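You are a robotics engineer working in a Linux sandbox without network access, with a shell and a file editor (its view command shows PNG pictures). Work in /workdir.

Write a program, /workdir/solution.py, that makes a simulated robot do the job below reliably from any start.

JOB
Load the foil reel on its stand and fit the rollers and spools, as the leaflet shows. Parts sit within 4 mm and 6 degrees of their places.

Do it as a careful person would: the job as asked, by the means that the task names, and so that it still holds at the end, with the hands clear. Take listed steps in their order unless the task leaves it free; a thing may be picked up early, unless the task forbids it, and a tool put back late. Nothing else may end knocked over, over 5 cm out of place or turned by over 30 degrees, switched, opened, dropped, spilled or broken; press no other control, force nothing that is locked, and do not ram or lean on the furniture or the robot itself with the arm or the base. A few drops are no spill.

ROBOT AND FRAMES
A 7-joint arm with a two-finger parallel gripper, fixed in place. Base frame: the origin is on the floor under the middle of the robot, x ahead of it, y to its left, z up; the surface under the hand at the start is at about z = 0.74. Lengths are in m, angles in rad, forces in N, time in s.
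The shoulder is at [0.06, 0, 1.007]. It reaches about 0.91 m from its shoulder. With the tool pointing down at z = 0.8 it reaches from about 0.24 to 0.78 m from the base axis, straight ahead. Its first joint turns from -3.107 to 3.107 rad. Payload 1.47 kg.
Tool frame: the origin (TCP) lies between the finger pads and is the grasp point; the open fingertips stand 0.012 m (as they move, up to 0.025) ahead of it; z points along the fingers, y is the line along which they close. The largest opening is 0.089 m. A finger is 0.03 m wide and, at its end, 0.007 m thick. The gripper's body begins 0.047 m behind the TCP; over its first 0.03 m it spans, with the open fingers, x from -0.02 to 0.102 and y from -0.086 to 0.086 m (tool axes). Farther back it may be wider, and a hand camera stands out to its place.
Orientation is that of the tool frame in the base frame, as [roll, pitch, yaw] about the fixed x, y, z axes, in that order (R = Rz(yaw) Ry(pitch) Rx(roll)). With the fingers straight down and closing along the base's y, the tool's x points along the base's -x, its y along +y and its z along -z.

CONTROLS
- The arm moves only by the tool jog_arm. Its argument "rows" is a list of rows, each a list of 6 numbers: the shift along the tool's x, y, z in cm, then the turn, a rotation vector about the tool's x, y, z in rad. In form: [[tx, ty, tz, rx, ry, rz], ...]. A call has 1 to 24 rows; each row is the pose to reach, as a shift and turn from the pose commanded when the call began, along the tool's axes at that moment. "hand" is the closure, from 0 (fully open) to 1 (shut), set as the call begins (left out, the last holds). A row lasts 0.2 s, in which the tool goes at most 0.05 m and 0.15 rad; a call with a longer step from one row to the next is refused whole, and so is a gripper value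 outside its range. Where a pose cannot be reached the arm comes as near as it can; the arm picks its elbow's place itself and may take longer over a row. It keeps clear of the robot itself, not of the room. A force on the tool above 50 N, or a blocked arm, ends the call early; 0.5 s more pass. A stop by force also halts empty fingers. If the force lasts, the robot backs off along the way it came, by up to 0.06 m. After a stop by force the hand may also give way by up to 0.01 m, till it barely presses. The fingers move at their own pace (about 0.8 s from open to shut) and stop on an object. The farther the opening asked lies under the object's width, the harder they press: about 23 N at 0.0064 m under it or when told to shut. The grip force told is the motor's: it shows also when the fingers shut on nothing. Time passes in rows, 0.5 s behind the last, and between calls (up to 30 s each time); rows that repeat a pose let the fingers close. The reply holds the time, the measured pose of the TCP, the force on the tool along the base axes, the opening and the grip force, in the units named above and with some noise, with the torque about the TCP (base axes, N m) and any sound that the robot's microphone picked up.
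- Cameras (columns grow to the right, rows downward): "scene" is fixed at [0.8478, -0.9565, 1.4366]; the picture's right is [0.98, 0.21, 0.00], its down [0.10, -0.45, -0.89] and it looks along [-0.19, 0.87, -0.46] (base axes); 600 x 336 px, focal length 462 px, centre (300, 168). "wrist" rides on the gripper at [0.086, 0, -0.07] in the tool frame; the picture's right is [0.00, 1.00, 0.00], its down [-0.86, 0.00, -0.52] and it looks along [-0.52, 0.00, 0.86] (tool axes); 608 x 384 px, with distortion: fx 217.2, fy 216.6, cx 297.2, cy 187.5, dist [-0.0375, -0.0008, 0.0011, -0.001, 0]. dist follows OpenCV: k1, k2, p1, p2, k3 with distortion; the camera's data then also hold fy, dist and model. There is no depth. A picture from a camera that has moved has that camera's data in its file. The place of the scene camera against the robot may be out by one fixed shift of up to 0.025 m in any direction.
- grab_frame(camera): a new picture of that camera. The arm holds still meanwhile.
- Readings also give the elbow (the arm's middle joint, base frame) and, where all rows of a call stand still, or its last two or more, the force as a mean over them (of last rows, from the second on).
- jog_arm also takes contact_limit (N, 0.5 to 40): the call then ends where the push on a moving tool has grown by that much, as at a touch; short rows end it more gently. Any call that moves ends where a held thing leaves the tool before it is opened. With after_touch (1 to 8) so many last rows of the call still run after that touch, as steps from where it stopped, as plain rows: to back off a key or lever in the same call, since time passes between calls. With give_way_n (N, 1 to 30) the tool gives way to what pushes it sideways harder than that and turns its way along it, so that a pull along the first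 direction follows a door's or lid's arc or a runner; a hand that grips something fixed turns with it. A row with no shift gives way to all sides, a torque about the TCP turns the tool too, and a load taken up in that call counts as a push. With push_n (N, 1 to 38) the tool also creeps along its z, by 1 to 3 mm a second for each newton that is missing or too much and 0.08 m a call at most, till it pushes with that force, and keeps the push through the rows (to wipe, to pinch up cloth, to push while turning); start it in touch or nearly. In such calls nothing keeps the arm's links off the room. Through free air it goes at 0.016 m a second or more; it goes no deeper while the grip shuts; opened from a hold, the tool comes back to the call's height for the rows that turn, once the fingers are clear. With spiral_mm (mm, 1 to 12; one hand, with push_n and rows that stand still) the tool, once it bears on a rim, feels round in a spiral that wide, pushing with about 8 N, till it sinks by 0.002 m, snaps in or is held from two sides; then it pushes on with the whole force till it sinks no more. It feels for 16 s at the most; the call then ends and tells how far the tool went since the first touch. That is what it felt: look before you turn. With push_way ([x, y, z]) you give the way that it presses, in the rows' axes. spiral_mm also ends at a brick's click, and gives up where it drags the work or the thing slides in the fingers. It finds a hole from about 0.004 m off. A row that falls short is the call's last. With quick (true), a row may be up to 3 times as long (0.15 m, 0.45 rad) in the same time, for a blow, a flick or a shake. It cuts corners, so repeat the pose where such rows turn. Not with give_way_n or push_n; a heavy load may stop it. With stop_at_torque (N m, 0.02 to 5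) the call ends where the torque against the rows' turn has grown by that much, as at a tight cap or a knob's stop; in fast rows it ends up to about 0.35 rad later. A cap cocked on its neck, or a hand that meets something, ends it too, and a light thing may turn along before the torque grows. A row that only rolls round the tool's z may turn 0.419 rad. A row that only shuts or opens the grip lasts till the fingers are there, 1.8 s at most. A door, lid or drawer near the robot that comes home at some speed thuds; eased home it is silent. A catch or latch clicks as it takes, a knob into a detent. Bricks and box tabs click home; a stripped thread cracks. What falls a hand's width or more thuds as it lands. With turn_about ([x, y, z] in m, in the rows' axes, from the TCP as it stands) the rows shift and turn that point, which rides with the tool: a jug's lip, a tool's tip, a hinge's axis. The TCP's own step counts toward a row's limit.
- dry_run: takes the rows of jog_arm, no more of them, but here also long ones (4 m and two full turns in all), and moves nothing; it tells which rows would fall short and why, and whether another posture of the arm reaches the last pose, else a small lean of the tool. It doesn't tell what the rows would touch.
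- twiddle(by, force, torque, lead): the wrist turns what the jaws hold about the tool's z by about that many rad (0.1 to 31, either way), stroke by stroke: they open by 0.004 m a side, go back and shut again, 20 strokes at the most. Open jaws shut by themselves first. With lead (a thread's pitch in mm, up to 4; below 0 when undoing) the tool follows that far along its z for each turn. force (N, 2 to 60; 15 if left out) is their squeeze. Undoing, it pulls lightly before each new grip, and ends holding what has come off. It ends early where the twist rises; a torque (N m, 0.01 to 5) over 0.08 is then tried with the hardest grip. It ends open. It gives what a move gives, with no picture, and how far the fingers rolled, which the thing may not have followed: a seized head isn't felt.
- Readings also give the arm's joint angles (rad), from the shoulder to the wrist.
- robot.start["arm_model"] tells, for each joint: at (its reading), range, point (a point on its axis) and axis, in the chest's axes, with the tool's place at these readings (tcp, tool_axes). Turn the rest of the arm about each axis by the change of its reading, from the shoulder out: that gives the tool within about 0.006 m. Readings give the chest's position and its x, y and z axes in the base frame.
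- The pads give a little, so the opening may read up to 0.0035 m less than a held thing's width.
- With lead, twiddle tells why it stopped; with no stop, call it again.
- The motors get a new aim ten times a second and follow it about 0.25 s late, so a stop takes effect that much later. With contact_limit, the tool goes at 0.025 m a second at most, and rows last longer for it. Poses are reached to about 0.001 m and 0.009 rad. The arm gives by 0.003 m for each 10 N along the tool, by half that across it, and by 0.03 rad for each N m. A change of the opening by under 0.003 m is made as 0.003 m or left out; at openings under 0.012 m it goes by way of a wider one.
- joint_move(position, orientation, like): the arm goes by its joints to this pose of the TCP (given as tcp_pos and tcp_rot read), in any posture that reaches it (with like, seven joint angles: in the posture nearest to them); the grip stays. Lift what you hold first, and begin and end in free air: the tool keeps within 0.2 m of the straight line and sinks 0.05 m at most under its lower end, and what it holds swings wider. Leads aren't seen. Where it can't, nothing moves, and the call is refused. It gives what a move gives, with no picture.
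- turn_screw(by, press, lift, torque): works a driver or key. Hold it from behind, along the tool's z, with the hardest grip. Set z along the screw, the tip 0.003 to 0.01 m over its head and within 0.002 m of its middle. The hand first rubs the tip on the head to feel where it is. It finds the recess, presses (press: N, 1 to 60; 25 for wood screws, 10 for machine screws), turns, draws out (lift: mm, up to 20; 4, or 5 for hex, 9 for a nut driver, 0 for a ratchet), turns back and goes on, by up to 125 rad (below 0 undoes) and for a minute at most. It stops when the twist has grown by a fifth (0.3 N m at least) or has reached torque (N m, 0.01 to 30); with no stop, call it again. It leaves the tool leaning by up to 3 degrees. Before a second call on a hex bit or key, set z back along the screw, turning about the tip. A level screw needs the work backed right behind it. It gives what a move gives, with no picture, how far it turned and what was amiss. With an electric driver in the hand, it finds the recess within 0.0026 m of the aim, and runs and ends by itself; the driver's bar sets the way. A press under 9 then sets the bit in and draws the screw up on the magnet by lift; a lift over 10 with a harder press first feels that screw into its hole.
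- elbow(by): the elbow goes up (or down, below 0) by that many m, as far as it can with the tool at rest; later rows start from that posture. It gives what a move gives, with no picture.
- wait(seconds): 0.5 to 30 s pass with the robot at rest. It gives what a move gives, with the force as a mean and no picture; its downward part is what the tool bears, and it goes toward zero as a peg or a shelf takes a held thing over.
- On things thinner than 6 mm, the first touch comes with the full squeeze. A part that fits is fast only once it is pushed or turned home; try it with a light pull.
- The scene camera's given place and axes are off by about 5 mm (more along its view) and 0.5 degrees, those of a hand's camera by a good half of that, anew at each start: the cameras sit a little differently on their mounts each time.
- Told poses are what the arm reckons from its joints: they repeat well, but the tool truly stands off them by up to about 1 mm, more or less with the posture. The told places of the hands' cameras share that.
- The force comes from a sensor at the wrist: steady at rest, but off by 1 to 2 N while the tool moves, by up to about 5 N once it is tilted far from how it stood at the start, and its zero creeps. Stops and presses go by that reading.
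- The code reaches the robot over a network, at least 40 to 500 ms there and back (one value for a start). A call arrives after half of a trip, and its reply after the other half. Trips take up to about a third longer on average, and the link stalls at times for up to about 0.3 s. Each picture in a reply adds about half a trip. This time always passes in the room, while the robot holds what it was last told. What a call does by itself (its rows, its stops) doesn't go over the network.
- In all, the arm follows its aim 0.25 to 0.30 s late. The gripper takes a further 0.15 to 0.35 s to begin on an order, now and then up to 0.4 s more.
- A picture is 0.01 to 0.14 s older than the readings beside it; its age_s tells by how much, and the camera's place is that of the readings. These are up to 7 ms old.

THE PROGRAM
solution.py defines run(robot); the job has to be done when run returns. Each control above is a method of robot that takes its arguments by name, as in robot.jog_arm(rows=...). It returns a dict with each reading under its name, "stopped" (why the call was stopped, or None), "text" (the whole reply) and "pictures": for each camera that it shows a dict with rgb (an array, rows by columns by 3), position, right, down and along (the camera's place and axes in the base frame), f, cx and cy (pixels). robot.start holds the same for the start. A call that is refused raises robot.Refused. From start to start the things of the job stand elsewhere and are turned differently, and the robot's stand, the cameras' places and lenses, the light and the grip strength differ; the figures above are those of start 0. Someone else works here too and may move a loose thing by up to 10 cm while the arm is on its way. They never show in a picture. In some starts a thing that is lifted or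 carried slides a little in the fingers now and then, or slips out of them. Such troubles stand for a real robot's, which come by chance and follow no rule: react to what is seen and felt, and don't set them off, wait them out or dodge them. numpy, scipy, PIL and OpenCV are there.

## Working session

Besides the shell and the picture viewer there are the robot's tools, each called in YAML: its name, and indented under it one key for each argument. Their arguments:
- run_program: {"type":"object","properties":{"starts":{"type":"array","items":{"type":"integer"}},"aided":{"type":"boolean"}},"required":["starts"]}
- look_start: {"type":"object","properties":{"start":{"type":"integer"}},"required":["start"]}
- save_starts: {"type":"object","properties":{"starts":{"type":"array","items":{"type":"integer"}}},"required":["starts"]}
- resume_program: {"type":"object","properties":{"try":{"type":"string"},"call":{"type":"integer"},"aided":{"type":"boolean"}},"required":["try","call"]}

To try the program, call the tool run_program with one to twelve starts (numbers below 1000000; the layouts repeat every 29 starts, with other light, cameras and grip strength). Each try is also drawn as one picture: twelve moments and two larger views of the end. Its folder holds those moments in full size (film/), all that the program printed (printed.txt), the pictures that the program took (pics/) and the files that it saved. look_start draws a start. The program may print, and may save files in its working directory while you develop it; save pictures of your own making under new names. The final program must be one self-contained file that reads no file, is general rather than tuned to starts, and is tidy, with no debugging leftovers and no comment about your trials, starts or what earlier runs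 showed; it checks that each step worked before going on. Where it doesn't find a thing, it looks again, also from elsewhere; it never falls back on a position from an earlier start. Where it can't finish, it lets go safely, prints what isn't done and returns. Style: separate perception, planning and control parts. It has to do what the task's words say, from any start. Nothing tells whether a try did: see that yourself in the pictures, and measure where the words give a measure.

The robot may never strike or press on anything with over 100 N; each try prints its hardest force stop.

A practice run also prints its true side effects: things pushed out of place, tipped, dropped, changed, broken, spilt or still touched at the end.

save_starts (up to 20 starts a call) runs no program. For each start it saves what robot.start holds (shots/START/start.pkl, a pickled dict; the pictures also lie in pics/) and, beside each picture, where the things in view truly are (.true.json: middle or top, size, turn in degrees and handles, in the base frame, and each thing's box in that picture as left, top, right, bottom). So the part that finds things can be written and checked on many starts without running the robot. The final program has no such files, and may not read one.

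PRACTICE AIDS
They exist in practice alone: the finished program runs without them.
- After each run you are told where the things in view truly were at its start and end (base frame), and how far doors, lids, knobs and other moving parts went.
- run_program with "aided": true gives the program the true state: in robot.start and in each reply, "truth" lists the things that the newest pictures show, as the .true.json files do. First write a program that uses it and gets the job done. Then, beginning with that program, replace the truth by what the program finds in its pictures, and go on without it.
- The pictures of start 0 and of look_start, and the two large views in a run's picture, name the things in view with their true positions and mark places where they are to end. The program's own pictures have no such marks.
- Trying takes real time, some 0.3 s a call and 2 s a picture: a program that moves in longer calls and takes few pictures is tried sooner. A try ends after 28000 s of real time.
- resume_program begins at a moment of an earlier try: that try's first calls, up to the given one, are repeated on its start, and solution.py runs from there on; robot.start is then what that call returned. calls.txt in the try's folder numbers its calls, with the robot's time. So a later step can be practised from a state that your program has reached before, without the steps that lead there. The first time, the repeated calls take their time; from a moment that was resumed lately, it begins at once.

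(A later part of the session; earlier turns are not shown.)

```bash
cd /workdir && cat src/c_perception.py
```

```text
# =============================================================================
# Perception
# =============================================================================

GAMMA = 1.7
BOARD_TINT = np.array([0.07, -0.25, 4.85])
SURE, PLAIN = 0.42, 0.7  # the share of a fit's edges that must show for it to be believed, and for no other to be sought

# Tints are (log red/green, log blue/green, log green) less those of the board: (usual value, spread).
TINTS = {"board": ((0, 0, 0), (0.08, 0.08, 0.6)), "stand": ((-0.44, 0.29, -0.5), (0.13, 0.13, 0.9)),
         CORK: ((0.33, -0.42, -0.5), (0.08, 0.16, 0.7)), CONE: ((0.95, 0.0, -0.8), (0.25, 0.3, 1.2)),
         REEL: ((0.24, -0.62, -0.75), (0.045, 0.08, 0.6)), COLLAR: ((0.2, -1.15, -0.5), (0.15, 0.35, 1.0)),
         PIN: ((0.14, -1.1, -0.1), (0.12, 0.35, 0.5)), ROLLER: ((-0.09, 0.2, -1.1), (0.13, 0.12, 0.45)),
         SPOOL: ((-0.04, 0.12, 0.2), (0.07, 0.05, 0.35))}
SHEEN = {REEL: np.array([0.1, -0.27, 0])}  # how far the tint of a glossy face deepens or pales with the angle of view


def misfit(tints, name):
    """How far the tints lie from the named one, as a sum of squares in units of its spreads."""
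    usual, spread = TINTS[name]
    off = (tints - usual) / spread
    if name in SHEEN:
        sheen = SHEEN[name] / spread
        off = off - np.clip(off @ sheen / (sheen @ sheen), -1, 1)[..., None] * sheen
    return np.sum(off ** 2, -1)


class View:
    """A picture with its camera; for the wrist camera also the hand that shows in it."""

    def __init__(self, picture, tool=None, opening=MAX_OPENING):
        rgb = picture["rgb"].astype(np.float32)
        self.light = cv2.GaussianBlur((rgb / 255) ** GAMMA, (0, 0), 0.6)
        self.tint = np.log(cv2.GaussianBlur(rgb, (0, 0), 0.8) + 2) @ np.float32([[1, 0, 0], [-1, -1, 1], [0, 1, 0]])
        self.size = np.array(rgb.shape[1::-1])
        left, _, right = np.linalg.svd(np.column_stack([picture["right"], picture["down"], picture["along"]]))
        self.told = pose(left @ right, 1000 * np.array(picture["position"]))
        self.focal = np.array([picture["f"], picture.get("fy", picture["f"])])
        self.centre = np.array([picture["cx"], picture["cy"]]) - 0.5
        self.lens = np.array(picture.get("dist", np.zeros(5)), float)
        self.told_tool = tool
        self.hand = [] if tool is None else finger_solids(opening) + [HOUSING]
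        self.camera, self.tool, self.board = self.told, tool, np.eye(4)

    def place(self, board, mount):
        """Takes the board to stand at this pose, and the camera to sit off its told place by mount."""
        self.board = board
        self.camera = invert(board) @ self.told @ mount
        self.tool = None if self.told_tool is None else invert(board) @ self.told_tool

    @property
    def eye(self):
        return self.camera[:3, 3]

    def project(self, points):
        local = (points - self.eye) @ self.camera[:3, :3]
        x, y = (local[..., k] / np.maximum(local[..., 2], 0.5) for k in (0, 1))
        k1, k2, p1, p2, k3 = self.lens
        r2 = np.minimum(x * x + y * y, 6)
        gain = 1 + r2 * (k1 + r2 * (k2 + r2 * k3))
        xy = np.clip(x * y, -3, 3)
        bent = np.stack([x * gain + 2 * p1 * xy + p2 * (r2 + 2 * np.minimum(x * x, 6)),
                         y * gain + 2 * p2 * xy + p1 * (r2 + 2 * np.minimum(y * y, 6))], -1)
        return np.clip(bent * self.focal + self.centre, -3000, 3000)

    def inside(self, pixels, margin=4):
        return np.all((pixels > margin) & (pixels < self.size - 1 - margin), -1)

    def ground(self, pixels, height):
        """Where the pixels' rays meet the level plane at that height."""
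        flat = cv2.undistortPoints(((np.reshape(pixels, (-1, 1, 2)) - self.centre) / self.focal), np.eye(3), self.lens)
        rays = np.column_stack([flat[:, 0], np.ones(len(flat))]) @ self.camera[:3, :3].T
        return self.eye + rays * (height - self.eye[2]) / np.minimum(rays[:, 2:], -1e-3)

    def shows(self, points, hiders, hand_margin=1.5):
        """Which of the points lie in the picture with neither a hider nor the hand in front."""
        clear = self.inside(self.project(points))
        if not clear.any():
            return clear
        middle = points[clear].mean(0)
        span, way = np.linalg.norm(points[clear] - middle, axis=1).max(), middle - self.eye
        for solid in hiders:
            nearest = self.eye + way * np.clip((solid.middle - self.eye) @ way / (way @ way), 0, 1)
            if np.linalg.norm(solid.middle - nearest) < solid.reach + span:
                clear[clear] = ~solid.hides(self.eye, points[clear])
        for solid in self.hand:
            back = invert(self.tool)
            clear[clear] = ~solid.hides(apply(back, self.eye), apply(back, points[clear]), -hand_margin)
        return clear

    def outline(self, solids, hiders, hand_margin=1.5):
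        """Points and tangents on the visible edges of the solids, a few pixels apart."""
        pieces = [solid.edges(self.eye, max(np.linalg.norm(solid.middle - self.eye) / 90, solid.reach / 40))
                  for solid in solids]
        points, tangents = (np.vstack(column) for column in zip(*pieces))
        clear = np.abs(np.sum(tangents * unit(points - self.eye), 1)) < 0.97
        clear[clear] = self.shows(points[clear], hiders, hand_margin)
        return points[clear], tangents[clear]

    def scan(self, points, tangents, reach):
        """For each edge point: how far its image moves across the edge per mm of shift,
        and how steeply the picture changes at every half pixel across the edge, out to the reach."""
        pixels = self.project(points)
        slopes = np.stack([self.project(points + 0.01 * axis) - pixels for axis in np.eye(3)], -1) / 0.01
        along = unit(np.einsum("nij,nj->ni", slopes, tangents))
        across = along[:, ::-1] * [1, -1]
        lines = (pixels[:, None] + np.arange(-reach - 1, reach + 1.01, 0.5)[:, None] * across[:, None]).astype(np.float32)
        profile = sum(cv2.remap(self.light, lines + side * along[:, None].astype(np.float32), None, cv2.INTER_CUBIC,
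                                borderMode=cv2.BORDER_REPLICATE) for side in (-1, 0, 1)) / 3
        level = np.maximum(profile.mean(1, keepdims=True), 1e-3)
        rise = np.linalg.norm((profile[:, 2:] - profile[:, :-2]) * 255 / GAMMA * level ** (1 / GAMMA - 1), axis=2)
        return np.einsum("ni,nij->nj", across, slopes), rise

    def match(self, points, tangents, reach):
        """For each edge point: its slopes, by how many pixels the picture's edge lies off it, and how distinct that is."""
        if not len(points):
            return np.zeros((0, 3)), np.zeros(0), np.zeros(0)
        slopes, rise = self.scan(points, tangents, reach)
        steps = np.arange(-reach, reach + 0.01, 0.5)
        peaks = (rise[:, 1:-1] > rise[:, :-2]) & (rise[:, 1:-1] >= rise[:, 2:])
        appeal = peaks * np.minimum(rise[:, 1:-1], 25) * np.exp(-(steps / reach) ** 2)
        row, best = np.arange(len(points)), appeal.argmax(1)
        before, top, after = (rise[row, best + k] for k in range(3))
        offsets = steps[best] + np.clip(0.25 * (before - after) / np.minimum(before - 2 * top + after, -1e-6), -1, 1)
        return slopes, offsets, np.clip((top - 2) / 8, 0, 1) * (appeal.max(1) > 0) * self.inside(self.project(points), 2)

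    def best_shift(self, points, tangents, shifts, reach):
        """Of the shifts, the one that puts most of the edge points on edges in the picture."""
        if not len(points):
            return np.zeros(3)
        slopes, rise = self.scan(points, tangents, reach)
        ridge = np.clip(rise - ndimage.uniform_filter1d(rise, 13, axis=1), 0, 6)
        cells = np.clip(np.round(2 * (shifts @ slopes.T + reach) + 1), 0, rise.shape[1] - 1).astype(int)
        return shifts[ridge[np.arange(len(points)), cells].sum(1).argmax()]

    def agreement(self, points, tangents, slack=0.7):
        """The share of the edge points that the picture bears out."""
        _, offsets, distinct = self.match(points, tangents, max(2, round(2 * slack)))
        return float(np.sum(distinct * np.exp(-0.5 * (offsets / slack) ** 2)) / (len(points) + 3))

    def cover(self, solids, at=None, margin=0, window=np.s_[0:, 0:], whole=False):
        """The pixels of the window that the solids cover; whole takes in the hollows of their outlines too."""
        mask = np.zeros(self.tint[window].shape[:2], np.uint8)
        for solid in solids:
            for hull in [np.vstack(solid.hulls)] if whole else solid.hulls:
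                hull = hull if at is None else apply(at, hull)
                if np.all((hull - self.eye) @ self.camera[:3, 2] > 1):
                    corners = np.round(8 * (self.project(hull) - [window[1].start, window[0].start]))
                    cv2.fillConvexPoly(mask, cv2.convexHull(corners.astype(np.int32)), 1, shift=3)
        return cv2.dilate(mask, np.ones((2 * margin + 1,) * 2, np.uint8)) > 0

    def likeness(self, name, white=BOARD_TINT):
        """How much each pixel has the named tint, from 0 to 1."""
        return np.exp(-0.5 * misfit(self.tint - white, name)).astype(np.float32)


def twist_rows(points, slopes, pivot):
    """How the edges' images move when the points shift and turn along the pivot frame's axes."""
    return np.hstack([slopes @ pivot[:3, :3], np.cross(points - pivot[:3, 3], slopes) @ pivot[:3, :3]])


def robust_step(rows, offsets, weights, spreads, so_far, reach):
    """The step that best explains the offsets, with outliers played down and the total held to its spreads."""
    step, firmness = np.zeros(len(spreads)), 1 / np.square(spreads)
    for _ in range(5):
        trust = weights / (1 + ((offsets - rows @ step) / max(0.45, reach / 4)) ** 2) ** 2
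        step = np.linalg.solve(rows.T @ (trust[:, None] * rows) + np.diag(firmness),
                               rows.T @ (trust * offsets) - firmness * so_far)
    return step


def spreads_of(shifts, degrees):
    return np.maximum(np.r_[np.broadcast_to(shifts, 3), rad(np.broadcast_to(degrees, 3))], 1e-6)


def fit_part(views, shape, guess, pivot, spreads, hiders, reaches=(5, 3, 2, 1.5), hand_margin=1.5):
    """The pose near the guess at which the edges of shape(pose) fit the views, and how well they then agree."""
    def outlines(at):
        solid = shape(at)
        return [view.outline([solid], hiders + [solid], hand_margin) for view in views]

    moved, at = np.zeros(6), guess
    for reach in reaches:
        seen = outlines(at)
        matches = [view.match(*edges, reach) for view, edges in zip(views, seen)]
        slopes, offsets, distinct = (np.concatenate(column) for column in zip(*matches))
        rows = twist_rows(np.vstack([points for points, _ in seen]), slopes, pivot @ shift(moved[:3]))
        moved += robust_step(rows, offsets, distinct, spreads, moved, reach)
        at = pivot @ nudge(moved) @ invert(pivot) @ guess
    seen = outlines(at)
    counts = [len(points) + 1e-3 for points, _ in seen]
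    return at, float(np.average([view.agreement(*edges) for view, edges in zip(views, seen)], weights=counts))


def wide_reaches(kind):
    """How many pixels off to seek edges, round by round, from a rough guess."""
    return (12, 9, 6, 4, 3, 2, 1.5) if kind.body.reach > 50 else (6, 4, 3, 2, 1.5)


def fit_hanging(kind, view, guess, pivot, hiders):
    """The pose of a part that is held by its wall and may droop any way, from fits round the guess and round the best so far."""
    chance, grip = np.random.default_rng(0), pivot[:3, 3]
    best, most, best_agreement = guess, -np.inf, 0
    for k in range(80):
        start, scatter = (best, 0.5) if k % 2 else (guess, 0.6 + k / 25 if k else 0)
        start = pivot @ nudge(scatter * chance.normal(0, spreads_of((1.5, 1, 2), 3))) @ invert(pivot) @ start
        at, agreement = fit_part([view], kind.solid, start, pivot, spreads_of((3, 1, 3), 4), hiders, wide_reaches(kind), 0)
        merit = agreement - 0.01 * np.linalg.norm(apply(at @ invert(guess), grip) - grip)
        if merit > most:
            best, most, best_agreement = at, merit, agreement
        if k >= 10 and best_agreement > PLAIN - 0.002 * k:
            break
    note("fit_held", loose=best_agreement)
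    return best if best_agreement > SURE + 0.05 else None


def fit_clamped(kind, view, guess, pivot, hiders):
    """The pose of a part that the pads hold squarely, so that it can only slide and turn between them.

    One view tells little about a small part's distance, so that is kept as guessed unless the part has plainly slid.
    """
    def shown(at):
        solid = kind.solid(at)
        return len(view.outline([solid], hiders + [solid], 0)[0]) + 1

    def fit(slide, lean, depth, play, wider):
        start = pivot @ shift(slide) @ turn(rad(lean) * Y) @ invert(pivot) @ guess
        spreads = spreads_of((3, 0.4, depth), (1, play, 1))
        at, agreement = fit_part([view], kind.solid, start, pivot, spreads, hiders, wider + (6, 4, 3, 2, 1.5), 0)
        merit = agreement - 0.003 * np.linalg.norm(slide)
        if kind is SPOOL:  # its rings are easily taken for one another, but then fewer of them are accounted for
            merit *= min(shown(at) / expected, 1) * max(1 - 0.03 * abs(lean), 0.85)
        return merit, at, agreement

    def best_of(slides, leans, depth=3, play=4, wider=()):
        fits = [fit(slide, lean, depth, play, wider) for slide, lean in itertools.product(slides, leans)]
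        return max(fits, key=lambda fit: fit[0])[1:]

    expected = shown(guess)
    leans, play = (range(-9, 10, 3), 0.2) if kind is SPOOL else ([0], 4)
    (kept, firm), (at, agreement) = (best_of([0 * X], leans, depth, play) for depth in (0.1, 3))
    axis, wider = guess[:3, 2] @ pivot[:3, :3], {CONE: (20, 14, 9), CORK: (10,)}.get(kind, ())
    for length, width, enough in ((12, 6, 0.54), (6 * min(kind.half_length // 6 + 2, 6), 12, 0.62)):
        if agreement > enough:
            break
        slides = [along * axis + across * np.cross(axis, Y)
                  for along in np.arange(-length, length + 1, 6) for across in range(-width, width + 1, 6)]
        at, agreement = best_of(slides, range(-24, 25, 12), wider=wider)
    slide = np.abs((invert(pivot) @ at @ invert(guess) @ pivot)[:3, 3])
    note("fit_held", firm=firm, loose=agreement, slide=slide)
    if slide[0] < 2.5 and slide[2] < 4.5 and firm > max(SURE - 0.1, agreement - 0.15):
        return kept
    return at if agreement > SURE else None


def level_pivot(at):
    """A frame in the middle of a resting part with z up and x along the part."""
    return frame(at[:3, 3], Z, at[:3, 2])


def support_height(kind, at):
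    """The height of the flat top under the lowest points of a part."""
    points = apply(at, kind.cloud)
    foot = points[points[:, 2] < points[:, 2].min() + 0.7].mean(0) * [1, 1, 0]
    return PLATE_Z if STAND[0].distance(foot + Z) < 0 else 0.0 if BOARD.distance(foot - Z) < 0 else TABLE_Z


def at_rest(kind, at):
    """The nearest pose in which a part would lie still on the flat top under it."""
< truncated lines 272-351 >
...5)])))
            edges, axes = outline(k), view.camera[:3, :3]
            moved[k + 2, :3] = -view.best_shift(*edges, shifts * [1, 1, 0.6] @ axes.T, 2 * astray) @ axes
        for reach, slack in stages:
            blocks = []
            for k, view in enumerate(views):
                points, tangents = outline(k)
                slopes, offsets, distinct = view.match(points, tangents, reach)
                rows = np.zeros((len(points),) + moved.shape)
                rows[:, 0] = twist_rows(points, slopes, np.eye(4))
                rows[:, 1] = rows[:, k + 2] = -twist_rows(points, slopes, view.camera)
                doubt = np.where(points[:, 2] < -1, 0.2, 1)  # the board's rim is bevelled
                blocks.append((rows.reshape(len(points), moved.size), offsets, distinct * doubt))
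            rows, offsets, weights = (np.concatenate(column) for column in zip(*blocks))
            spreads = np.concatenate([board_spreads, mount_spreads] + [spreads_of(slack, 0.1 + slack / 30)] * len(views))
            moved += robust_step(rows, offsets, weights, spreads, moved.ravel(), reach).reshape(-1, 6)
        return [view.agreement(*outline(k)) for k, view in enumerate(views)]

    def find_board(self, view):
        """Finds the board in a view from above; tells whether the stand's edges bear it out."""
        stages = [(reach, 0) for reach in (9, 7, 5, 4, 3, 2, 2)]
        for _, self.board in guess_boards(view):
            if self.align([view], spreads_of(20, (0.3, 0.3, 3)), spreads_of(0, 0), stages)[0] > 0.5:
                return True
        return False

    def calibrate(self, views):
        """Finds the camera's mount, the board's pose and the board's tint; tells whether the views agree on them."""
        stages = [(4, 4), (4, 3), (3, 2), (3, 1), (2, 0.5), (2, 0.5), (1.5, 0.5)]
        for astray in (20, 10, 10, 14):
            agreements = self.align(views, spreads_of(10, (0.15, 0.15, 2)), spreads_of(4, 0.5), stages, astray=astray)
            if astray < 20 and min(agreements) > 0.6:
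                break
        spots = np.array([(x, y, 0.1) for x in range(-420, 421, 20) for y in range(-160, 161, 20)])
        pixels = [np.round(view.project(spots[view.shows(spots, self.solids(), 6)])).astype(int) for view in views]
        self.white = np.median(np.vstack([view.tint[p[:, 1], p[:, 0]] for view, p in zip(views, pixels)]), 0)
        return np.mean(agreements) > 0.5

    def register(self, view, held=()):
        """Settles where a new view was taken from, as far as the stand shows in it."""
        self.align([view], spreads_of(0, 0), spreads_of(0, 0), [(3, 0.5), (2, 0.5), (1.5, 0.5)], held)
        return view

    def in_sight(self, part, at, view):
        """The share of the part's edges, of those that it does not hide itself, that the view would show."""
        solid = part.kind.solid(at)
        points, _ = solid.edges(view.eye, 3)
        return view.shows(points[~solid.hides(view.eye, points)], self.solids(part)).mean()

    def tinted(self, part, at, views):
        """How much of the part's tint the views show where they should; a half where they cannot tell."""
        points, hiders = apply(at, part.kind.skin), self.solids(part) + [part.kind.solid(at)]
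        matches = []
        for view in views:
            pixels = np.unique(np.round(view.project(points[view.shows(points, hiders)])).astype(int), axis=0)
            matches.extend(misfit(view.tint[pixels[:, 1], pixels[:, 0]] - self.white, part.kind) < 5)
        doubt = 60 if part.kind is REEL else 2
        return (np.sum(matches) + doubt / 2) / (len(matches) + doubt)

    def fit(self, part, guess, views, spreads, reaches=(5, 3, 2, 1.5)):
        """The pose near the guess that fits the views best, and how well they agree with it."""
        def fit_from(start):
            return fit_part(views, part.kind.image, start, level_pivot(start), spreads, self.solids(part) + [BOARD], reaches)

        at, agreement = fit_from(guess)
        if part.kind is PIN and agreement < PLAIN and self.tinted(part, at, views) > 0.3:
            head = shift(apply(at, PIN.tinted.middle))  # either edge of its thin shank may be taken for the other
            others = [fit_from(head @ turn(rad(degrees) * Z) @ invert(head) @ guess) for degrees in (-6, 6)]
            at, agreement = max(others + [(at, agreement)], key=lambda fit: fit[1])
        return at, agreement + (0.1 * self.tinted(part, at, views) if part.kind is PIN else 0)

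    def check(self, part, guess, views, spreads, least=SURE):
        """The part's pose near the guess if the views bear it out, else None."""
        views = [view for view in views if self.in_sight(part, guess, view) > 0.3]
        if views:
            at, agreement = self.fit(part, guess, views, spreads)
            plain = PLAIN - (0.2 if part.seated else 0.08)  # its neighbours on the stand hide much of its tint
            if agreement > plain or (agreement > least and self.tinted(part, at, views) > 0.15):
                return at
        return None

    def close_check(self, part, view, others):
        """The part's pose if the close view shows it about where it is thought to be, refined by the other views."""
        at = self.check(part, part.pose, [view], spreads_of((4, 4, 0.4), (0.5, 2, 6)))
        if at is None:
            if part.kind is not PIN or self.tinted(part, part.pose, [view]) < 0.3:
                self.refuted.append(part.pose[:3, 3])
            return None
        both = self.check(part, at, others + [view], spreads_of((2, 2, 0.6), 2)) if others else None
        return at if both is None else both

    def on_its_way(self, part, views):
        """The part's pose if the views show it anywhere on the run to its seat, else None."""
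        found, most = None, PLAIN - 0.12
        for before in np.arange(0, part.run - 10, 5):
            guess = shift(-before * part.way) @ part.seat
            seen = [view for view in views if self.in_sight(part, guess, view) > 0.3]
            if seen and self.tinted(part, guess, seen) > 0.25:
                at, agreement = self.fit(part, guess, seen, spreads_of(3, 4), wide_reaches(part.kind))
                if agreement > most:
                    found, most = at, agreement
        return found

    def blobs(self, part, view):
        """Patches of the part's tint that no known thing accounts for, those of the likeliest size first."""
        mask = view.likeness(part.kind, self.white) > 0.2
        known = [solid for solid in self.solids(part) if solid.corners[:, 2].max() > PLATE_Z]
        if part.kind is REEL:  # it is tall enough to stand in front of most things, and only brass and cork look like it
            known = [other.solid() for other in self.parts if other.kind in (CORK, COLLAR) and other.pose is not None]
        mask &= ~view.cover(view.hand, view.tool, 3) & ~view.cover(known, margin=1)
        mask = cv2.morphologyEx(mask.astype(np.uint8), cv2.MORPH_OPEN, np.ones((2, 2), np.uint8))
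        mask = cv2.morphologyEx(mask, cv2.MORPH_CLOSE, np.ones((5, 5), np.uint8))
        count, labels, stats, centres = cv2.connectedComponentsWithStats(mask)
        found = []
        for k in range(1, count):
            spot = view.ground(centres[k], part.kind.radius)[0]
            usual = (1.4 * part.kind.tinted.reach * view.focal[0] / np.linalg.norm(spot - view.eye)) ** 2
            size = stats[k, cv2.CC_STAT_AREA] / usual
            if 0.07 < size < 6 and np.all(np.abs(spot[:2] - SEARCH_MIDDLE) < SEARCH_HALF):
                found.append((abs(np.log(size)), labels == k))
        return [blob for _, blob in sorted(found, key=lambda entry: entry[0])[:4]]

    def guesses(self, part, view, blob):
        """The likeliest ways in which the part could lie to make that patch: flat on a top, then propped up."""
        kind, found = part.kind, []
        rows, columns = np.nonzero(blob)
        hull = cv2.fillConvexPoly(blob.astype(np.uint8), cv2.convexHull(np.column_stack([columns, rows])), 1) > 0
        margin = int(np.sqrt(len(rows))) + 5
        window = np.s_[max(rows.min() - margin, 0):rows.max() + margin, max(columns.min() - margin, 0):columns.max() + margin]
        middle = view.ground([columns.mean(), rows.mean()], kind.radius)[0]
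        hiders = [solid for solid in self.solids(part) if solid.corners[:, 2].max() > kind.radius
                  and np.linalg.norm(solid.middle - view.eye) < np.linalg.norm(middle - view.eye)]
        hidden = ~blob & (view.cover(view.hand, view.tool, 3) | view.cover(hiders, margin=1))
        open_to_view = ~hidden[window]
        patch = hull[window] & open_to_view
        centre = np.argwhere(patch).mean(0)[::-1] + [window[1].start, window[0].start]
        for at, resting in kind.attitudes:
            at, aim = at.copy(), centre
            height, offset = -apply(at, kind.cloud)[:, 2].min(), at[:3, :3] @ kind.tinted.middle
            floor = support_height(kind, shift(view.ground(aim, height + offset[2])[0] - offset) @ at)
            for _ in range(2):
                at[:3, 3] = view.ground(aim, floor + height + offset[2])[0] - offset
                cover = view.cover([kind.tinted], at, window=window, whole=True) & open_to_view
                if cover.any():
                    aim = aim + centre - np.argwhere(cover).mean(0)[::-1] - [window[1].start, window[0].start]
            solid = kind.image(at)
            points, tangents = solid.edges(view.eye, max(1.5, kind.radius / 8))
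            u, v = np.clip(view.project(points), 0, view.size - 1).astype(int).T
            clear = ~solid.hides(view.eye, points) & ~hidden[v, u]
            found.append((np.count_nonzero(cover & patch) / np.count_nonzero(cover | patch)
                          + view.agreement(points[clear], tangents[clear], 1.5), resting, at))
        found.sort(key=lambda guess: -guess[0])
        return [at for _, resting, at in found if resting][:4] + [at for _, resting, at in found if not resting][:3]

    def gaps(self, part, at):
        """How far the part stands off each thing round it, or (below zero) cuts into it, nearest first."""
        points = apply(at, part.kind.cloud)
        near = [solid for solid in self.solids(part) + [BOARD, TABLE]
                if np.linalg.norm(solid.middle - at[:3, 3]) < solid.reach + part.kind.body.reach + 30]
        gaps = [np.min(solid.distance(points)) for solid in near]
        return sorted(max(gap, 0) if solid in CRADLES else gap for solid, gap in zip(near, gaps)) + [np.inf]

    def settle(self, part, at, views):
        """The better of two fits near a pose, lying still on a flat top or propped between two things, and its merit."""
        at, agreement = self.fit(part, at, views, spreads_of(4, 10), wide_reaches(part.kind))
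        nearest, second = self.gaps(part, at)[:2]
        fits = [(at, agreement - min(0.05 + 0.03 * max(abs(nearest) - 2, 0) + 0.02 * max(second - 3, 0), 0.25))]
        rest = at_rest(part.kind, at)
        if abs(rest[2, 3] - at[2, 3]) < 9 and abs(rest[:3, 2] @ at[:3, 2]) > np.cos(rad(20)):
            sight = at[:3, 3] - views[0].eye
            rest[:2, 3] += sight[:2] * (rest[2, 3] - at[2, 3]) / min(sight[2], -30)
            rest, agreement = self.fit(part, rest, views, spreads_of((4, 4, 0), (0, 0, 6)))
            fits.append((rest, agreement - 0.05 * max(abs(self.gaps(part, rest)[0]) - 1.5, 0)))
        return max(fits, key=lambda fit: fit[1])

    def measure(self, part, views):
        """The part's pose near where it is thought to be, if the views bear it out; it takes two to tell its height."""
        views = [view for view in views if self.in_sight(part, part.pose, view) > 0.3]
        at = self.settle(part, part.pose, views)[0] if len(views) > 1 and not part.engaged else part.pose
        return self.check(part, at, views, spreads_of((4, 4, 0.3), (0.5, 1, 6)))

    def search(self, part, views):
        """The part's pose, wherever it shows in the views; None if it does not."""
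        best, most = None, SURE + (0.18 if part.kind is REEL else 0.05)  # crinkled foil shows edges everywhere
        hiders, reaches = self.solids(part) + [BOARD], wide_reaches(part.kind)
        for view in views:
            for blob in self.blobs(part, view):
                for guess in self.guesses(part, view, blob):
                    ray = frame(guess[:3, 3], guess[:3, 3] - view.eye)
                    at, agreement = fit_part([view], part.kind.image, guess, ray, spreads_of((8, 8, 3), 10), hiders, reaches)
                    if agreement < SURE - 0.15:
                        continue
                    seen = [other for other in views if other is view or self.in_sight(part, at, other) > 0.4]
                    at, merit = self.settle(part, at, seen)
                    merit += 0.03 * len(seen) - 0.15 * sum(np.linalg.norm(at[:3, 3] - spot) < 15 for spot in self.refuted)
                    if merit > most and self.tinted(part, at, [view]) > (0.45 if part.kind is REEL else 0.3):
                        best, most = at, merit
                    if most > PLAIN + 0.08 * (part.kind is PIN):
                        return best
            if most > PLAIN:
                break
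        return best

    def update(self, views, but=None):
        """Notes which loose parts the views miss in their places, and seeks the missing ones."""
        for part in self.parts:
            if part is but or part.pose is None or part.seated:
                continue
            good = [view for view in views if self.in_sight(part, part.pose, view) > 0.7
                    and np.linalg.norm(view.eye - part.pose[:3, 3]) < 200 + 3 * part.kind.body.reach]
            if good and self.check(part, part.pose, good, spreads_of(3, 3), 0.3) is None:
                part.lose(part.pose)
        self.seek_missing(views)

    def seek_missing(self, views):
        for part in self.parts:
            if part.pose is None and part.lost_at is not None and np.linalg.norm((part.lost_at - part.seat[:3, 3])[:2]) < part.run + 20:
                part.pose = self.on_its_way(part, views)
            if part.pose is None:
                part.pose = self.search(part, views)

    def fit_held(self, part, hold, view):
        """The part's pose in the hand, near the supposed one; None if the view does not bear it out."""
        guess, closing = view.tool @ hold, view.tool[:3, 1]
        along = np.clip(apply(invert(hold), [0, 0, 10])[2], -part.kind.half_length, part.kind.half_length)
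        grip = apply(view.tool, [0, 0, 15]) if part.kind is REEL else apply(guess, along * Z)
        across = np.cross(closing, guess[:3, 3] - view.eye)
        pivot = frame(grip, np.cross(across, closing), across)  # y from pad to pad, z about along the line of sight
        at = (fit_hanging if part.kind is REEL else fit_clamped)(part.kind, view, guess, pivot, self.solids(part))
        return None if at is None else invert(view.tool) @ at
```

```bash
cd /workdir && cat src/b_models.py
```

```text
# =============================================================================
# Models of the stand, the parts and the hand
# =============================================================================

TABLE_Z, PLATE_Z = -12.0, 12.0
BOARD_LEVEL = 740 - TABLE_Z  # the board's rough height over the floor
SEARCH_MIDDLE, SEARCH_HALF = np.array([20.0, 10.0]), np.array([580.0, 240.0])
BOARD_HALF = np.array([440.0, 175.0])
SHAFT_Y, SHAFT_Z, SHAFT_ROOT, SHAFT_TIP = 80.3, 95.0, -115.3, 80.4
PIN_HOLE = np.array([64.5, SHAFT_Y, SHAFT_Z + 6.8])
FEED_X, FEED_HALF = -31.5, 58.6
FORK_Y, FORK_Z = (-9.8, -54.9), 35.6
POST_Y, POST_TOP = -95.0, 46.0


def on_shaft(x, facing=1):
    return frame([x, SHAFT_Y, SHAFT_Z], facing * X, Z)


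def stand_solids():
    plate = Prism([(-123, -111.7), (83, -111.7), (94.6, -100.2), (94.6, 120.6), (83, 132.1),
                   (-123, 132.1), (-134.6, 120.6), (-134.6, -100.2)], 0, PLATE_Z)
    flank = [(47.6, PLATE_Z), (31.9, 114.4), (15.1, 128.7)]
    upright = Prism([(SHAFT_Y + y, z) for y, z in flank] + [(SHAFT_Y - y, z) for y, z in flank[::-1]],
                    -128.6, -115.8, ALONG_X)
    solids = [plate, upright, box(FEED_X - 35.1, FEED_X + 35.1, -105, -87, PLATE_Z, PLATE_Z),
              Lathe([(SHAFT_ROOT, 10), (58.7, 10)], at=on_shaft(0)),
              box(58.7, 70.3, SHAFT_Y - 6.8, SHAFT_Y + 6.8, SHAFT_Z - 6.8, SHAFT_Z + 6.8),
              Lathe([(0, 2.9)], at=shift(PIN_HOLE)),
              Lathe([(70.3, 10), (76.2, 10), (SHAFT_TIP, 5.8)], at=on_shaft(0))]
    tooth = [(4.4, FORK_Z), (11.9, FORK_Z), (11.9, 51.7), (7, 51.7), (4.4, 47.8)]
    for x in (FEED_X - FEED_HALF, FEED_X + FEED_HALF):
        solids.append(box(x - 2.8, x + 2.8, -71.8, 7, PLATE_Z, FORK_Z))
        solids.append(Lathe([(PLATE_Z, 3.9), (POST_TOP - 1.1, 3.9), (POST_TOP, 2.8)], at=shift(x, POST_Y, 0)))
        for fork, side in itertools.product(FORK_Y, (-1, 1)):
            solids.append(Prism([(fork + side * y, z) for y, z in tooth], x - 2.8, x + 2.8, ALONG_X))
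    return solids


def holder_solids():
    """The pin's block and the spools' pegs on the board."""
    return [box(160.2, 180, -109.8, -90, 0, 25.8), Lathe([(0, 3)], at=shift(170.1, -99.9, 25.8)),
            Lathe([(0, 3.5), (12.8, 3.5)], at=shift(330.3, 60.3, 0)),
            Lathe([(0, 3.5), (12.8, 3.5)], at=shift(390.3, 60.3, 0))]


def cradle_solids():
    """Rough outlines of the wooden chocks that the larger parts wait in."""
    return [box(-198, -174, -116, -88, 0, 14), box(-190, -182, -127, -77, 0, 8),
            box(-345, -315, -70, -39, 0, 4), box(-345, -315, -135, -104, 0, 4), box(246, 264, -120, -80, 0, 6),
            box(-241, -187, 48, 92, 0, 18), box(-232, -222, 30, 110, 0, 12),
            box(322, 376, -107, -63, 0, 18), box(357, 367, -125, -45, 0, 12), box(-393, -297, 22, 113, 0, 12)]


STAND, HOLDERS, CRADLES = stand_solids(), holder_solids(), cradle_solids()
BOARD = box(-BOARD_HALF[0], BOARD_HALF[0], -BOARD_HALF[1], BOARD_HALF[1], TABLE_Z, 0)
BOARD_RIM = box(-BOARD_HALF[0], BOARD_HALF[0], -BOARD_HALF[1], BOARD_HALF[1], -1.2, -1.2)
TABLE = box(-1500, 1500, -1200, 900, -200, TABLE_Z)
KEEP_OUT = [Prism([(180, TABLE_Z), (365, 265), (700, 265), (700, TABLE_Z)], -800, 700, ALONG_X),
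            box(-1000, -470, -60, 700, TABLE_Z, 45)]  # the leaflet behind the board, the tray beside it


class Kind:
    """A sort of part: its shape, where it may be gripped, and how it comes to rest.

    sections are (from z, to z, radius) of the stretches that the pads may hold;
    rests are (tilt of the part's z from upright, height of its middle), those to set it down in first;
    balance is the z of its centre of mass; tinted is the profile of its coloured portion, if that is not all of it;
    apparent is the profile that its edges show from some way off, if that is not the true one.
    """

    def __init__(self, name, profile, bore, sections, rests, reversible, balance=0.0, tinted=None, apparent=None):
        self.name, self.profile, self.apparent, self.bore = name, profile, apparent or profile, bore
        self.sections, self.rests, self.reversible, self.balance = sections, rests, reversible, balance
        self.body, self.tinted = Lathe(profile, bore), Lathe(tinted or profile, bore)
        self.radius = self.body.profile[:, 1].max()
        self.half_length = self.body.profile[-1, 0]
        self.cloud = self.body.surface(max(3.0, self.radius / 6))
        self.skin = self.tinted.surface(max(2.0, self.radius / 12))
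        if reversible and tinted:
            self.skin = np.vstack([self.skin, self.skin * [1, 1, -1]])

    def solid(self, at):
        return Lathe(self.profile, self.bore, at)

    def image(self, at):
        return Lathe(self.apparent, self.bore, at)

    def attitudes(self):
        """Poses that point its axis every way, each with whether it rests like that on a flat top."""
        resting = [tilt for tilt, _ in self.rests]
        most = 90 if self.reversible and self is not REEL else 180
        tilts = resting + [tilt for tilt in range(0, most + 1, 15) if min(abs(tilt - rest) for rest in resting) > 7]
        counts = [max(1, round((36 if tilt in resting else 24) * np.sin(rad(tilt)))) for tilt in tilts]
        return [(turn(2 * np.pi * k / count * Z) @ turn(rad(tilt) * Y), tilt in resting)
                for tilt, count in zip(tilts, counts) for k in range(count // 2 if tilt == most == 90 else count)]


def mirrored(half):
    return [(-z, r) for z, r in half[::-1]] + half


CORK = Kind("cork brake disc", mirrored([(3.1, 30), (4, 29.2)]), 10.3, [(-3.2, 3.2, 30)],
            [(90, 30), (0, 4)], True)
CONE = Kind("core cone", [(-36.5, 18), (-14.5, 18), (-14.5, 54), (-9.5, 54), (-9.5, 37.3), (25.6, 37.3), (36.5, 30.9)],
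            11.4, [(-9.5, 25.6, 37.3), (-36.5, -14.5, 18)], [(180, 36.5), (0, 36.5), (116, 44.4), (31, 40.5), (90, 54)],
            False, 5.0)
REEL = Kind("foil reel", mirrored([(48, 60)]), 38, [], [(0, 48), (90, 60)], True, tinted=[(47.9, 60), (48, 60)])
COLLAR = Kind("brass collar", mirrored([(7.1, 19), (8, 18.2)]), 10.2, [(-7.2, 7.2, 19)], [(90, 19), (0, 8)], True)
PIN_HEAD = [(-27, 7), (-24.6, 9), (-12.1, 9)]
PIN = Kind("lock pin", PIN_HEAD + [(-12.1, 3.9), (3.2, 3.9), (3.2, 2.2), (26.9, 2.2)], 0,
           [(-25, -12.5, 9)], [(90, 9), (99, 7), (0, 27)], False, -12.0, PIN_HEAD,
           PIN_HEAD + [(-12.1, 2.15), (3.2, 2.15), (3.2, 1.2), (26.9, 1.2)])  # the bright streak along its polished shank
ROLLER = Kind("guide roller", mirrored([(53.4, 11), (53.4, 4), (65.6, 4)]), 0, [(-53, 53, 11)], [(90, 11)], True)
SPOOL = Kind("edge spool", mirrored([(12.8, 9.6), (12.8, 12.7), (15, 12.7)]), 4.4, [(-15, 15, 12.9)],
             [(0, 15), (90, 12.9)], True)


class Part:
    """One part of the job: its seat, the straight run that leads there, and what is known of it.

    A part whose seat leaves the fingers little room is let go short of it, for the next one to press home.
    """

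    def __init__(self, kind, seat, way, run, cradle=None, short=0.0):
        self.kind, self.seat, self.way, self.run, self.short = kind, seat, way, run, short
        self.goal = shift(-short * way) @ seat
        self.lead_in = [shift(-run * way)]  # the corners of the path to the goal, as moves away from it
        self.threaded = abs(way @ X) > 0.5
        self.cradle = cradle  # where the board has a cradle for it: the first place to look
        self.pose = None      # as last seen; None while it is in the hand or not yet found
        self.lost_at = None   # where it went missing

    def solid(self):
        return self.kind.solid(self.pose)

    def lose(self, at):
        self.pose, self.lost_at = None, at[:3, 3] * [1, 1, 0]

    def errors(self, at):
        """How far a pose lies before the seat and beside the way to it, and by how many degrees it leans."""
        offset = self.seat[:3, 3] - at[:3, 3]
        lean = np.degrees(angle_between(at[:3, 2], self.seat[:3, 2]))
        return (offset @ self.way, np.linalg.norm(np.cross(offset, self.way)),
                min(lean, 180 - lean) if self.kind.reversible else lean)

    def home_from(self, at):
        """The least move that takes it from a pose near its run to its goal."""
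        axis = self.goal[:3, 2] * np.sign(self.goal[:3, 2] @ at[:3, 2])
        return frame(self.goal[:3, 3], axis, at[:3, 0]) @ invert(at)

    @property
    def seated(self):
        if self.pose is None:
            return False
        before, beside, lean = self.errors(self.pose)
        return np.hypot(before, beside) < 3.2 + self.short and lean < 5.5 and (self.kind is not COLLAR or before < 1.4)

    @property
    def cradled(self):
        return self.cradle is not None and np.linalg.norm((self.pose - self.cradle)[:3, 3]) < 5

    @property
    def engaged(self):
        """Whether it sits somewhere on its way to the seat."""
        before, beside, lean = self.errors(self.pose)
        return -5 < before < self.run - 10 and beside < 5 and lean < 10 and self.kind is not ROLLER


def job_parts():
    """The parts in the leaflet's order."""
    def threaded(kind, x, cradle, facing=1, short=0.0):
        run = SHAFT_TIP + 10 + kind.half_length - x - short
        return Part(kind, on_shaft(x, facing), -X, run, frame(cradle, facing * X, Z), short)

    parts = [threaded(CORK, -111.3, (-186.2, -101.8, 30), short=1.8), threaded(CONE, -70.8, (-215.5, 70.2, 54)),
             threaded(REEL, -32.3, (-344.6, 66.8, 60)), threaded(CONE, 6.2, (350.6, -85, 54), -1),
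             threaded(COLLAR, 50.7, (255.1, -99.7, 19)), Part(PIN, frame(PIN_HOLE + 3.2 * Z, -Z, X), -Z, 33)]
    reel, mouth = parts[2], shift(parts[2].goal[:3, 3] - REEL.half_length * X)
    reel.run = 58  # its wide core takes the shaft at a slant, which spares the arm's reach
    reel.lead_in = [shift(reel.run * X), shift(186, -8, 0) @ mouth @ turn(-rad(18) * Z) @ invert(mouth)]
    for fork, cradle in zip(FORK_Y, (-54.2, -119.3)):
        parts.append(Part(ROLLER, frame([FEED_X, fork, FORK_Z + 4], X, Z), -Z, 26, frame([-330.3, cradle, 11], X, Z)))
    for side in (-1, 1):
        parts.append(Part(SPOOL, shift(FEED_X + side * FEED_HALF, POST_Y, PLATE_Z + 15), -Z, 41))
    return parts


MAX_OPENING, PAD_HALF, PAD_LENGTH, LINK = 89.0, 15.0, 37.0, 55.0


def link_angle(opening):
    return np.arcsin((opening / 2 - 9) / LINK)


def tip_ahead(opening):
    """How far the fingertips stand ahead of the TCP."""
    return LINK * np.cos(link_angle(opening)) - 30


def hull_of_discs(centres, radius):
    angles = np.arange(8) * np.pi / 4
    ring = radius * np.column_stack([np.cos(angles), np.sin(angles)])
    return cv2.convexHull((np.array(centres)[:, None] + ring).reshape(-1, 2).astype(np.float32))[:, 0]


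def finger_solids(opening):
    """The pad, its backing and the links of both fingers, in the tool frame."""
    tip = np.array([opening / 2, tip_ahead(opening)])
    swing = link_angle(opening) + rad(22)

    def finger(*corners):
        return tip + np.array(corners) * [1, -1]

    knuckle = [(35, -91), np.array([35, -91]) + 49.6 * np.array([np.sin(swing), np.cos(swing)]), finger((26, 61))[0]]
    pieces = [(finger((0, 0), (7, 0), (7, 39), (0, 39)), PAD_HALF),
              (finger((7, 7), (14.5, 7), (14.5, 42), (7, 42)), 9),
              (finger((4, 40), (15, 39), (33, 56), (33, 66), (22, 69), (4, 52)), 13),
              (hull_of_discs([(20, -76), finger((11, 46))[0]], 6.5), 14), (hull_of_discs(knuckle, 7.5), 7)]
    return [Prism(polygon * [side, 1], -half, half, ALONG_X) for polygon, half in pieces for side in (-1, 1)]


ACROSS_Y = frame([0, 0, 0], -Y, X)  # turns a solid's xy plane into the xz plane
HOUSING = Prism([(-20, -47), (22, -47), (25, -77), (38, -150), (-38, -150), (-23, -77)], -52, 52, ACROSS_Y)
FITTINGS = [box(-57, -25, -22, 22, -122, -78),
            Prism([(30, -126), (30, -112), (74, -75), (97, -61), (112, -85), (89, -100)], -15, 15, ACROSS_Y)]


@functools.lru_cache(maxsize=None)
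def _hand_cloud(opening):
    fingers = [solid.surface(3.5 if k < 4 else 6) for k, solid in enumerate(finger_solids(opening))]
    return np.vstack(fingers + [solid.surface(11) for solid in [HOUSING] + FITTINGS])


def hand_cloud(opening):
    """Points on the hand's surface, in the tool frame."""
    return _hand_cloud(int(round(opening)))
```

```bash
cd /workdir && sed -n 268,356p src/c_perception.py; cat ed.py show.py
```

```text
def at_rest(kind, at):
    """The nearest pose in which a part would lie still on the flat top under it."""
    axis = at[:3, 2] * (-1 if kind.reversible and at[2, 2] < 0 else 1)
    tilt, height = min(kind.rests, key=lambda rest: abs(rad(rest[0]) - angle_between(axis, Z)))
    rest = shift(*at[:2, 3], height) @ turn(np.arctan2(axis[1], axis[0]) * Z) @ turn(rad(tilt) * Y)
    return shift(support_height(kind, rest) * Z) @ rest


def board_template():
    """Points that tell the board's pose by their tints: (tint, points, weight)."""
    def grid(xs, ys, z):
        return np.array([(x, y, z) for x in xs for y in ys], float)

    rim = [grid((-150, 112), range(-100, 130, 30), 0), grid(range(-120, 90, 30), (-128, 150), 0)]
    cones = [apply(part.cradle, grid((-20, 0, 20), (-20, 0, 20), 0)) for part in job_parts() if part.kind is CONE]
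    edges = [grid(range(-420, 440, 60), (-y, y), z) for y, z in ((160, 0), (195, TABLE_Z))]
    return [("stand", np.vstack([grid(range(-120, 90, 25), range(-100, 130, 25), PLATE_Z),
                                 grid([-122], (60, 80, 100), 70), grid([-122], (65, 95), 105)]), 2.0),
            ("stand", np.vstack(rim), -1.0), (CONE, np.vstack(cones), 0.7),
            (ROLLER, grid(range(-370, -280, 20), (-54, -119), 11), 0.3),
            ("board", edges[0], 0.7), ("board", edges[1], -0.7)]


def guess_boards(view):
    """Likely poses of the board in the base frame, from the tints in one view: (score, pose), best first."""
    view.place(np.eye(4), np.eye(4))
    template = board_template()
    free = ~view.cover(view.hand, view.tool, 2)
    maps = {name: cv2.GaussianBlur(np.sqrt(view.likeness(name)) * free, (0, 0), 1.5) for name, _, _ in template}

    def best_of(places, middle, shifts, turns):
        poses = np.array([shift(middle + (dx, dy, 0)) @ turn(rad(yaw) * Z) @ places
                          for dx in shifts for dy in shifts for yaw in turns])
        scores = 0
        for name, points, weight in template:
            pixels = view.project(points @ poses[:, :3, :3].transpose(0, 2, 1) + poses[:, None, :3, 3])
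            u, v = np.moveaxis(np.clip(np.round(pixels), 0, view.size - 1).astype(int), -1, 0)
            scores = scores + weight * np.mean((maps[name][v, u] - 0.3) * view.inside(pixels, 0) * free[v, u], 1)
        return scores.max(), poses[scores.argmax()]

    count, _, stats, centres = cv2.connectedComponentsWithStats((maps["stand"] > 0.55).astype(np.uint8))
    guesses = []
    for blob in sorted(range(1, count), key=lambda k: -stats[k, cv2.CC_STAT_AREA])[:3]:
        middle = view.ground(centres[blob], BOARD_LEVEL + 30)[0] - 30 * Z
        score, board = best_of(np.eye(4), middle, range(-75, 76, 25), range(0, 360, 8))
        for size in (8, 3):
            score, board = best_of(pose(board[:3, :3]), board[:3, 3], size * np.arange(-3, 4), size / 5 * np.arange(-3, 4))
        guesses.append((score, board))
    return sorted(guesses, key=lambda guess: -guess[0])


class Scene:
    """What is known of the board, the camera's mount and the parts, and how views add to it."""

    def __init__(self):
        self.board, self.mount = np.eye(4), np.eye(4)
        self.white = BOARD_TINT
        self.parts = job_parts()
        self.refuted = []  # spots where a close look did not show what was expected

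    def solids(self, without=None):
        known = [part.solid() for part in self.parts if part.pose is not None and part is not without]
        return STAND + HOLDERS + CRADLES + known

    def align(self, views, board_spreads, mount_spreads, stages, held=(), astray=0):
        """Fits the stand's edges in the views: by the board's pose, the mount and an error of each view.

        Each stage gives the reach of the search for edges in pixels, and the spread of a view's error in mm;
        astray is how many mm the stand may at first show off its place.
        """
        moved = np.zeros((len(views) + 2, 6))
        board, mount = self.board, self.mount

        def outline(k):
            self.board, self.mount = board @ nudge(moved[0]), mount @ nudge(moved[1])
            camera = views[k].told @ self.mount
            views[k].place(camera @ nudge(-moved[k + 2]) @ invert(camera) @ self.board, self.mount)
            hiders = self.solids() + [kind.solid(views[k].tool @ hold) for kind, hold in held]
            return views[k].outline(STAND + HOLDERS + [BOARD_RIM], hiders)

        for k, view in enumerate(views if astray else ()):
            shifts = astray * np.array(list(itertools.product(*[np.linspace(-1, 1, count) for count in (29, 29, 5)])))
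            edges, axes = outline(k), view.camera[:3, :3]
            moved[k + 2, :3] = -view.best_shift(*edges, shifts * [1, 1, 0.6] @ axes.T, 2 * astray) @ axes
        for reach, slack in stages:
            blocks = []
            for k, view in enumerate(views):
def sub(path, old, new, n=1):
    s=open(path).read(); assert s.count(old)>=1, (path, old); assert n!=1 or s.count(old)==1, (path, old, s.count(old)); open(path,'w').write(s.replace(old,new))
def between_(path, a, b, new):
    s=open(path).read(); assert s.count(a)==1,(path,a,s.count(a)); i=s.index(a); j=len(s) if b is None else s.index(b,i+1); open(path,'w').write(s[:i]+new+s[j:])
A,B,C,D,E_,F=[f'src/{x}.py' for x in ('a_geometry','b_models','c_perception','d_planning','e_control','f_job')]
# show.py run out scale cols view[:x0,y0,x1,y1]...  draws the model over saved views
from tscene import *
def loadv(run,n,sc):
    pic,tool,op=pickle.load(open(f'{run}/v{n:03d}.pkl','rb')); v=View(pic,tool,op); v.rgb=pic['rgb']; return v
def scene_of(run):
    sc=Scene(); sc.board,sc.mount,sc.white=pickle.load(open(f'{run}/cal.pkl','rb'))
    for p in sc.parts: p.pose=p.cradle
    return sc
def draw(v,solids,hiders,box_=(0,0,608,384),sc=1,margin=1.5):
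    x0,y0,x1,y1=box_
    im=cv2.resize((255*(v.rgb[y0:y1,x0:x1,::-1]/255.)**.8).astype(np.uint8),None,fx=sc,fy=sc,interpolation=cv2.INTER_CUBIC)
    if solids:
        P,T=v.outline(solids,hiders,margin)
        for u in v.project(P): cv2.circle(im,(int((u[0]-x0+.5)*sc),int((u[1]-y0+.5)*sc)),0 if sc<3 else 1,(0,255,0),-1)
    return im
def sheet(ims,cols,out='v/a.png'):
    h=max(i.shape[0] for i in ims); w=max(i.shape[1] for i in ims)
    ims=[np.pad(i,((0,h-i.shape[0]),(0,w-i.shape[1]),(0,0))) for i in ims]
    while len(ims)%cols: ims.append(np.zeros_like(ims[0]))
    cv2.imwrite(out,np.vstack([np.hstack(ims[k:k+cols]) for k in range(0,len(ims),cols)]))
def state(path):
    d=pickle.load(open(path,'rb')); sc=Scene(); sc.board,sc.mount,sc.white=d['board'],d['mount'],d['white']
    for p,q in zip(sc.parts,d['parts']): p.pose,p.lost_at=q['pose'],q['lost_at']
    K=Kinematics.__new__(Kinematics); K.__dict__.update(d['kin']); return sc,Planner(K,sc)
def note(*a,**k): pass
def _p(T): return None if T is None else np.r_[T[:3, 3], T[:3, 2]]
np.set_printoptions(precision=2,suppress=True,linewidth=200)
if __name__=='__main__':
    run=sys.argv[1]; sc=scene_of(run); ims=[]
    for n in sys.argv[3:]:
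        v=loadv(run,int(n),sc); sc.register(v); ims.append(draw(v,STAND+HOLDERS+[p.solid() for p in sc.parts if p.pose is not None],sc.solids()))
    sheet(ims,int(sys.argv[2]))
```

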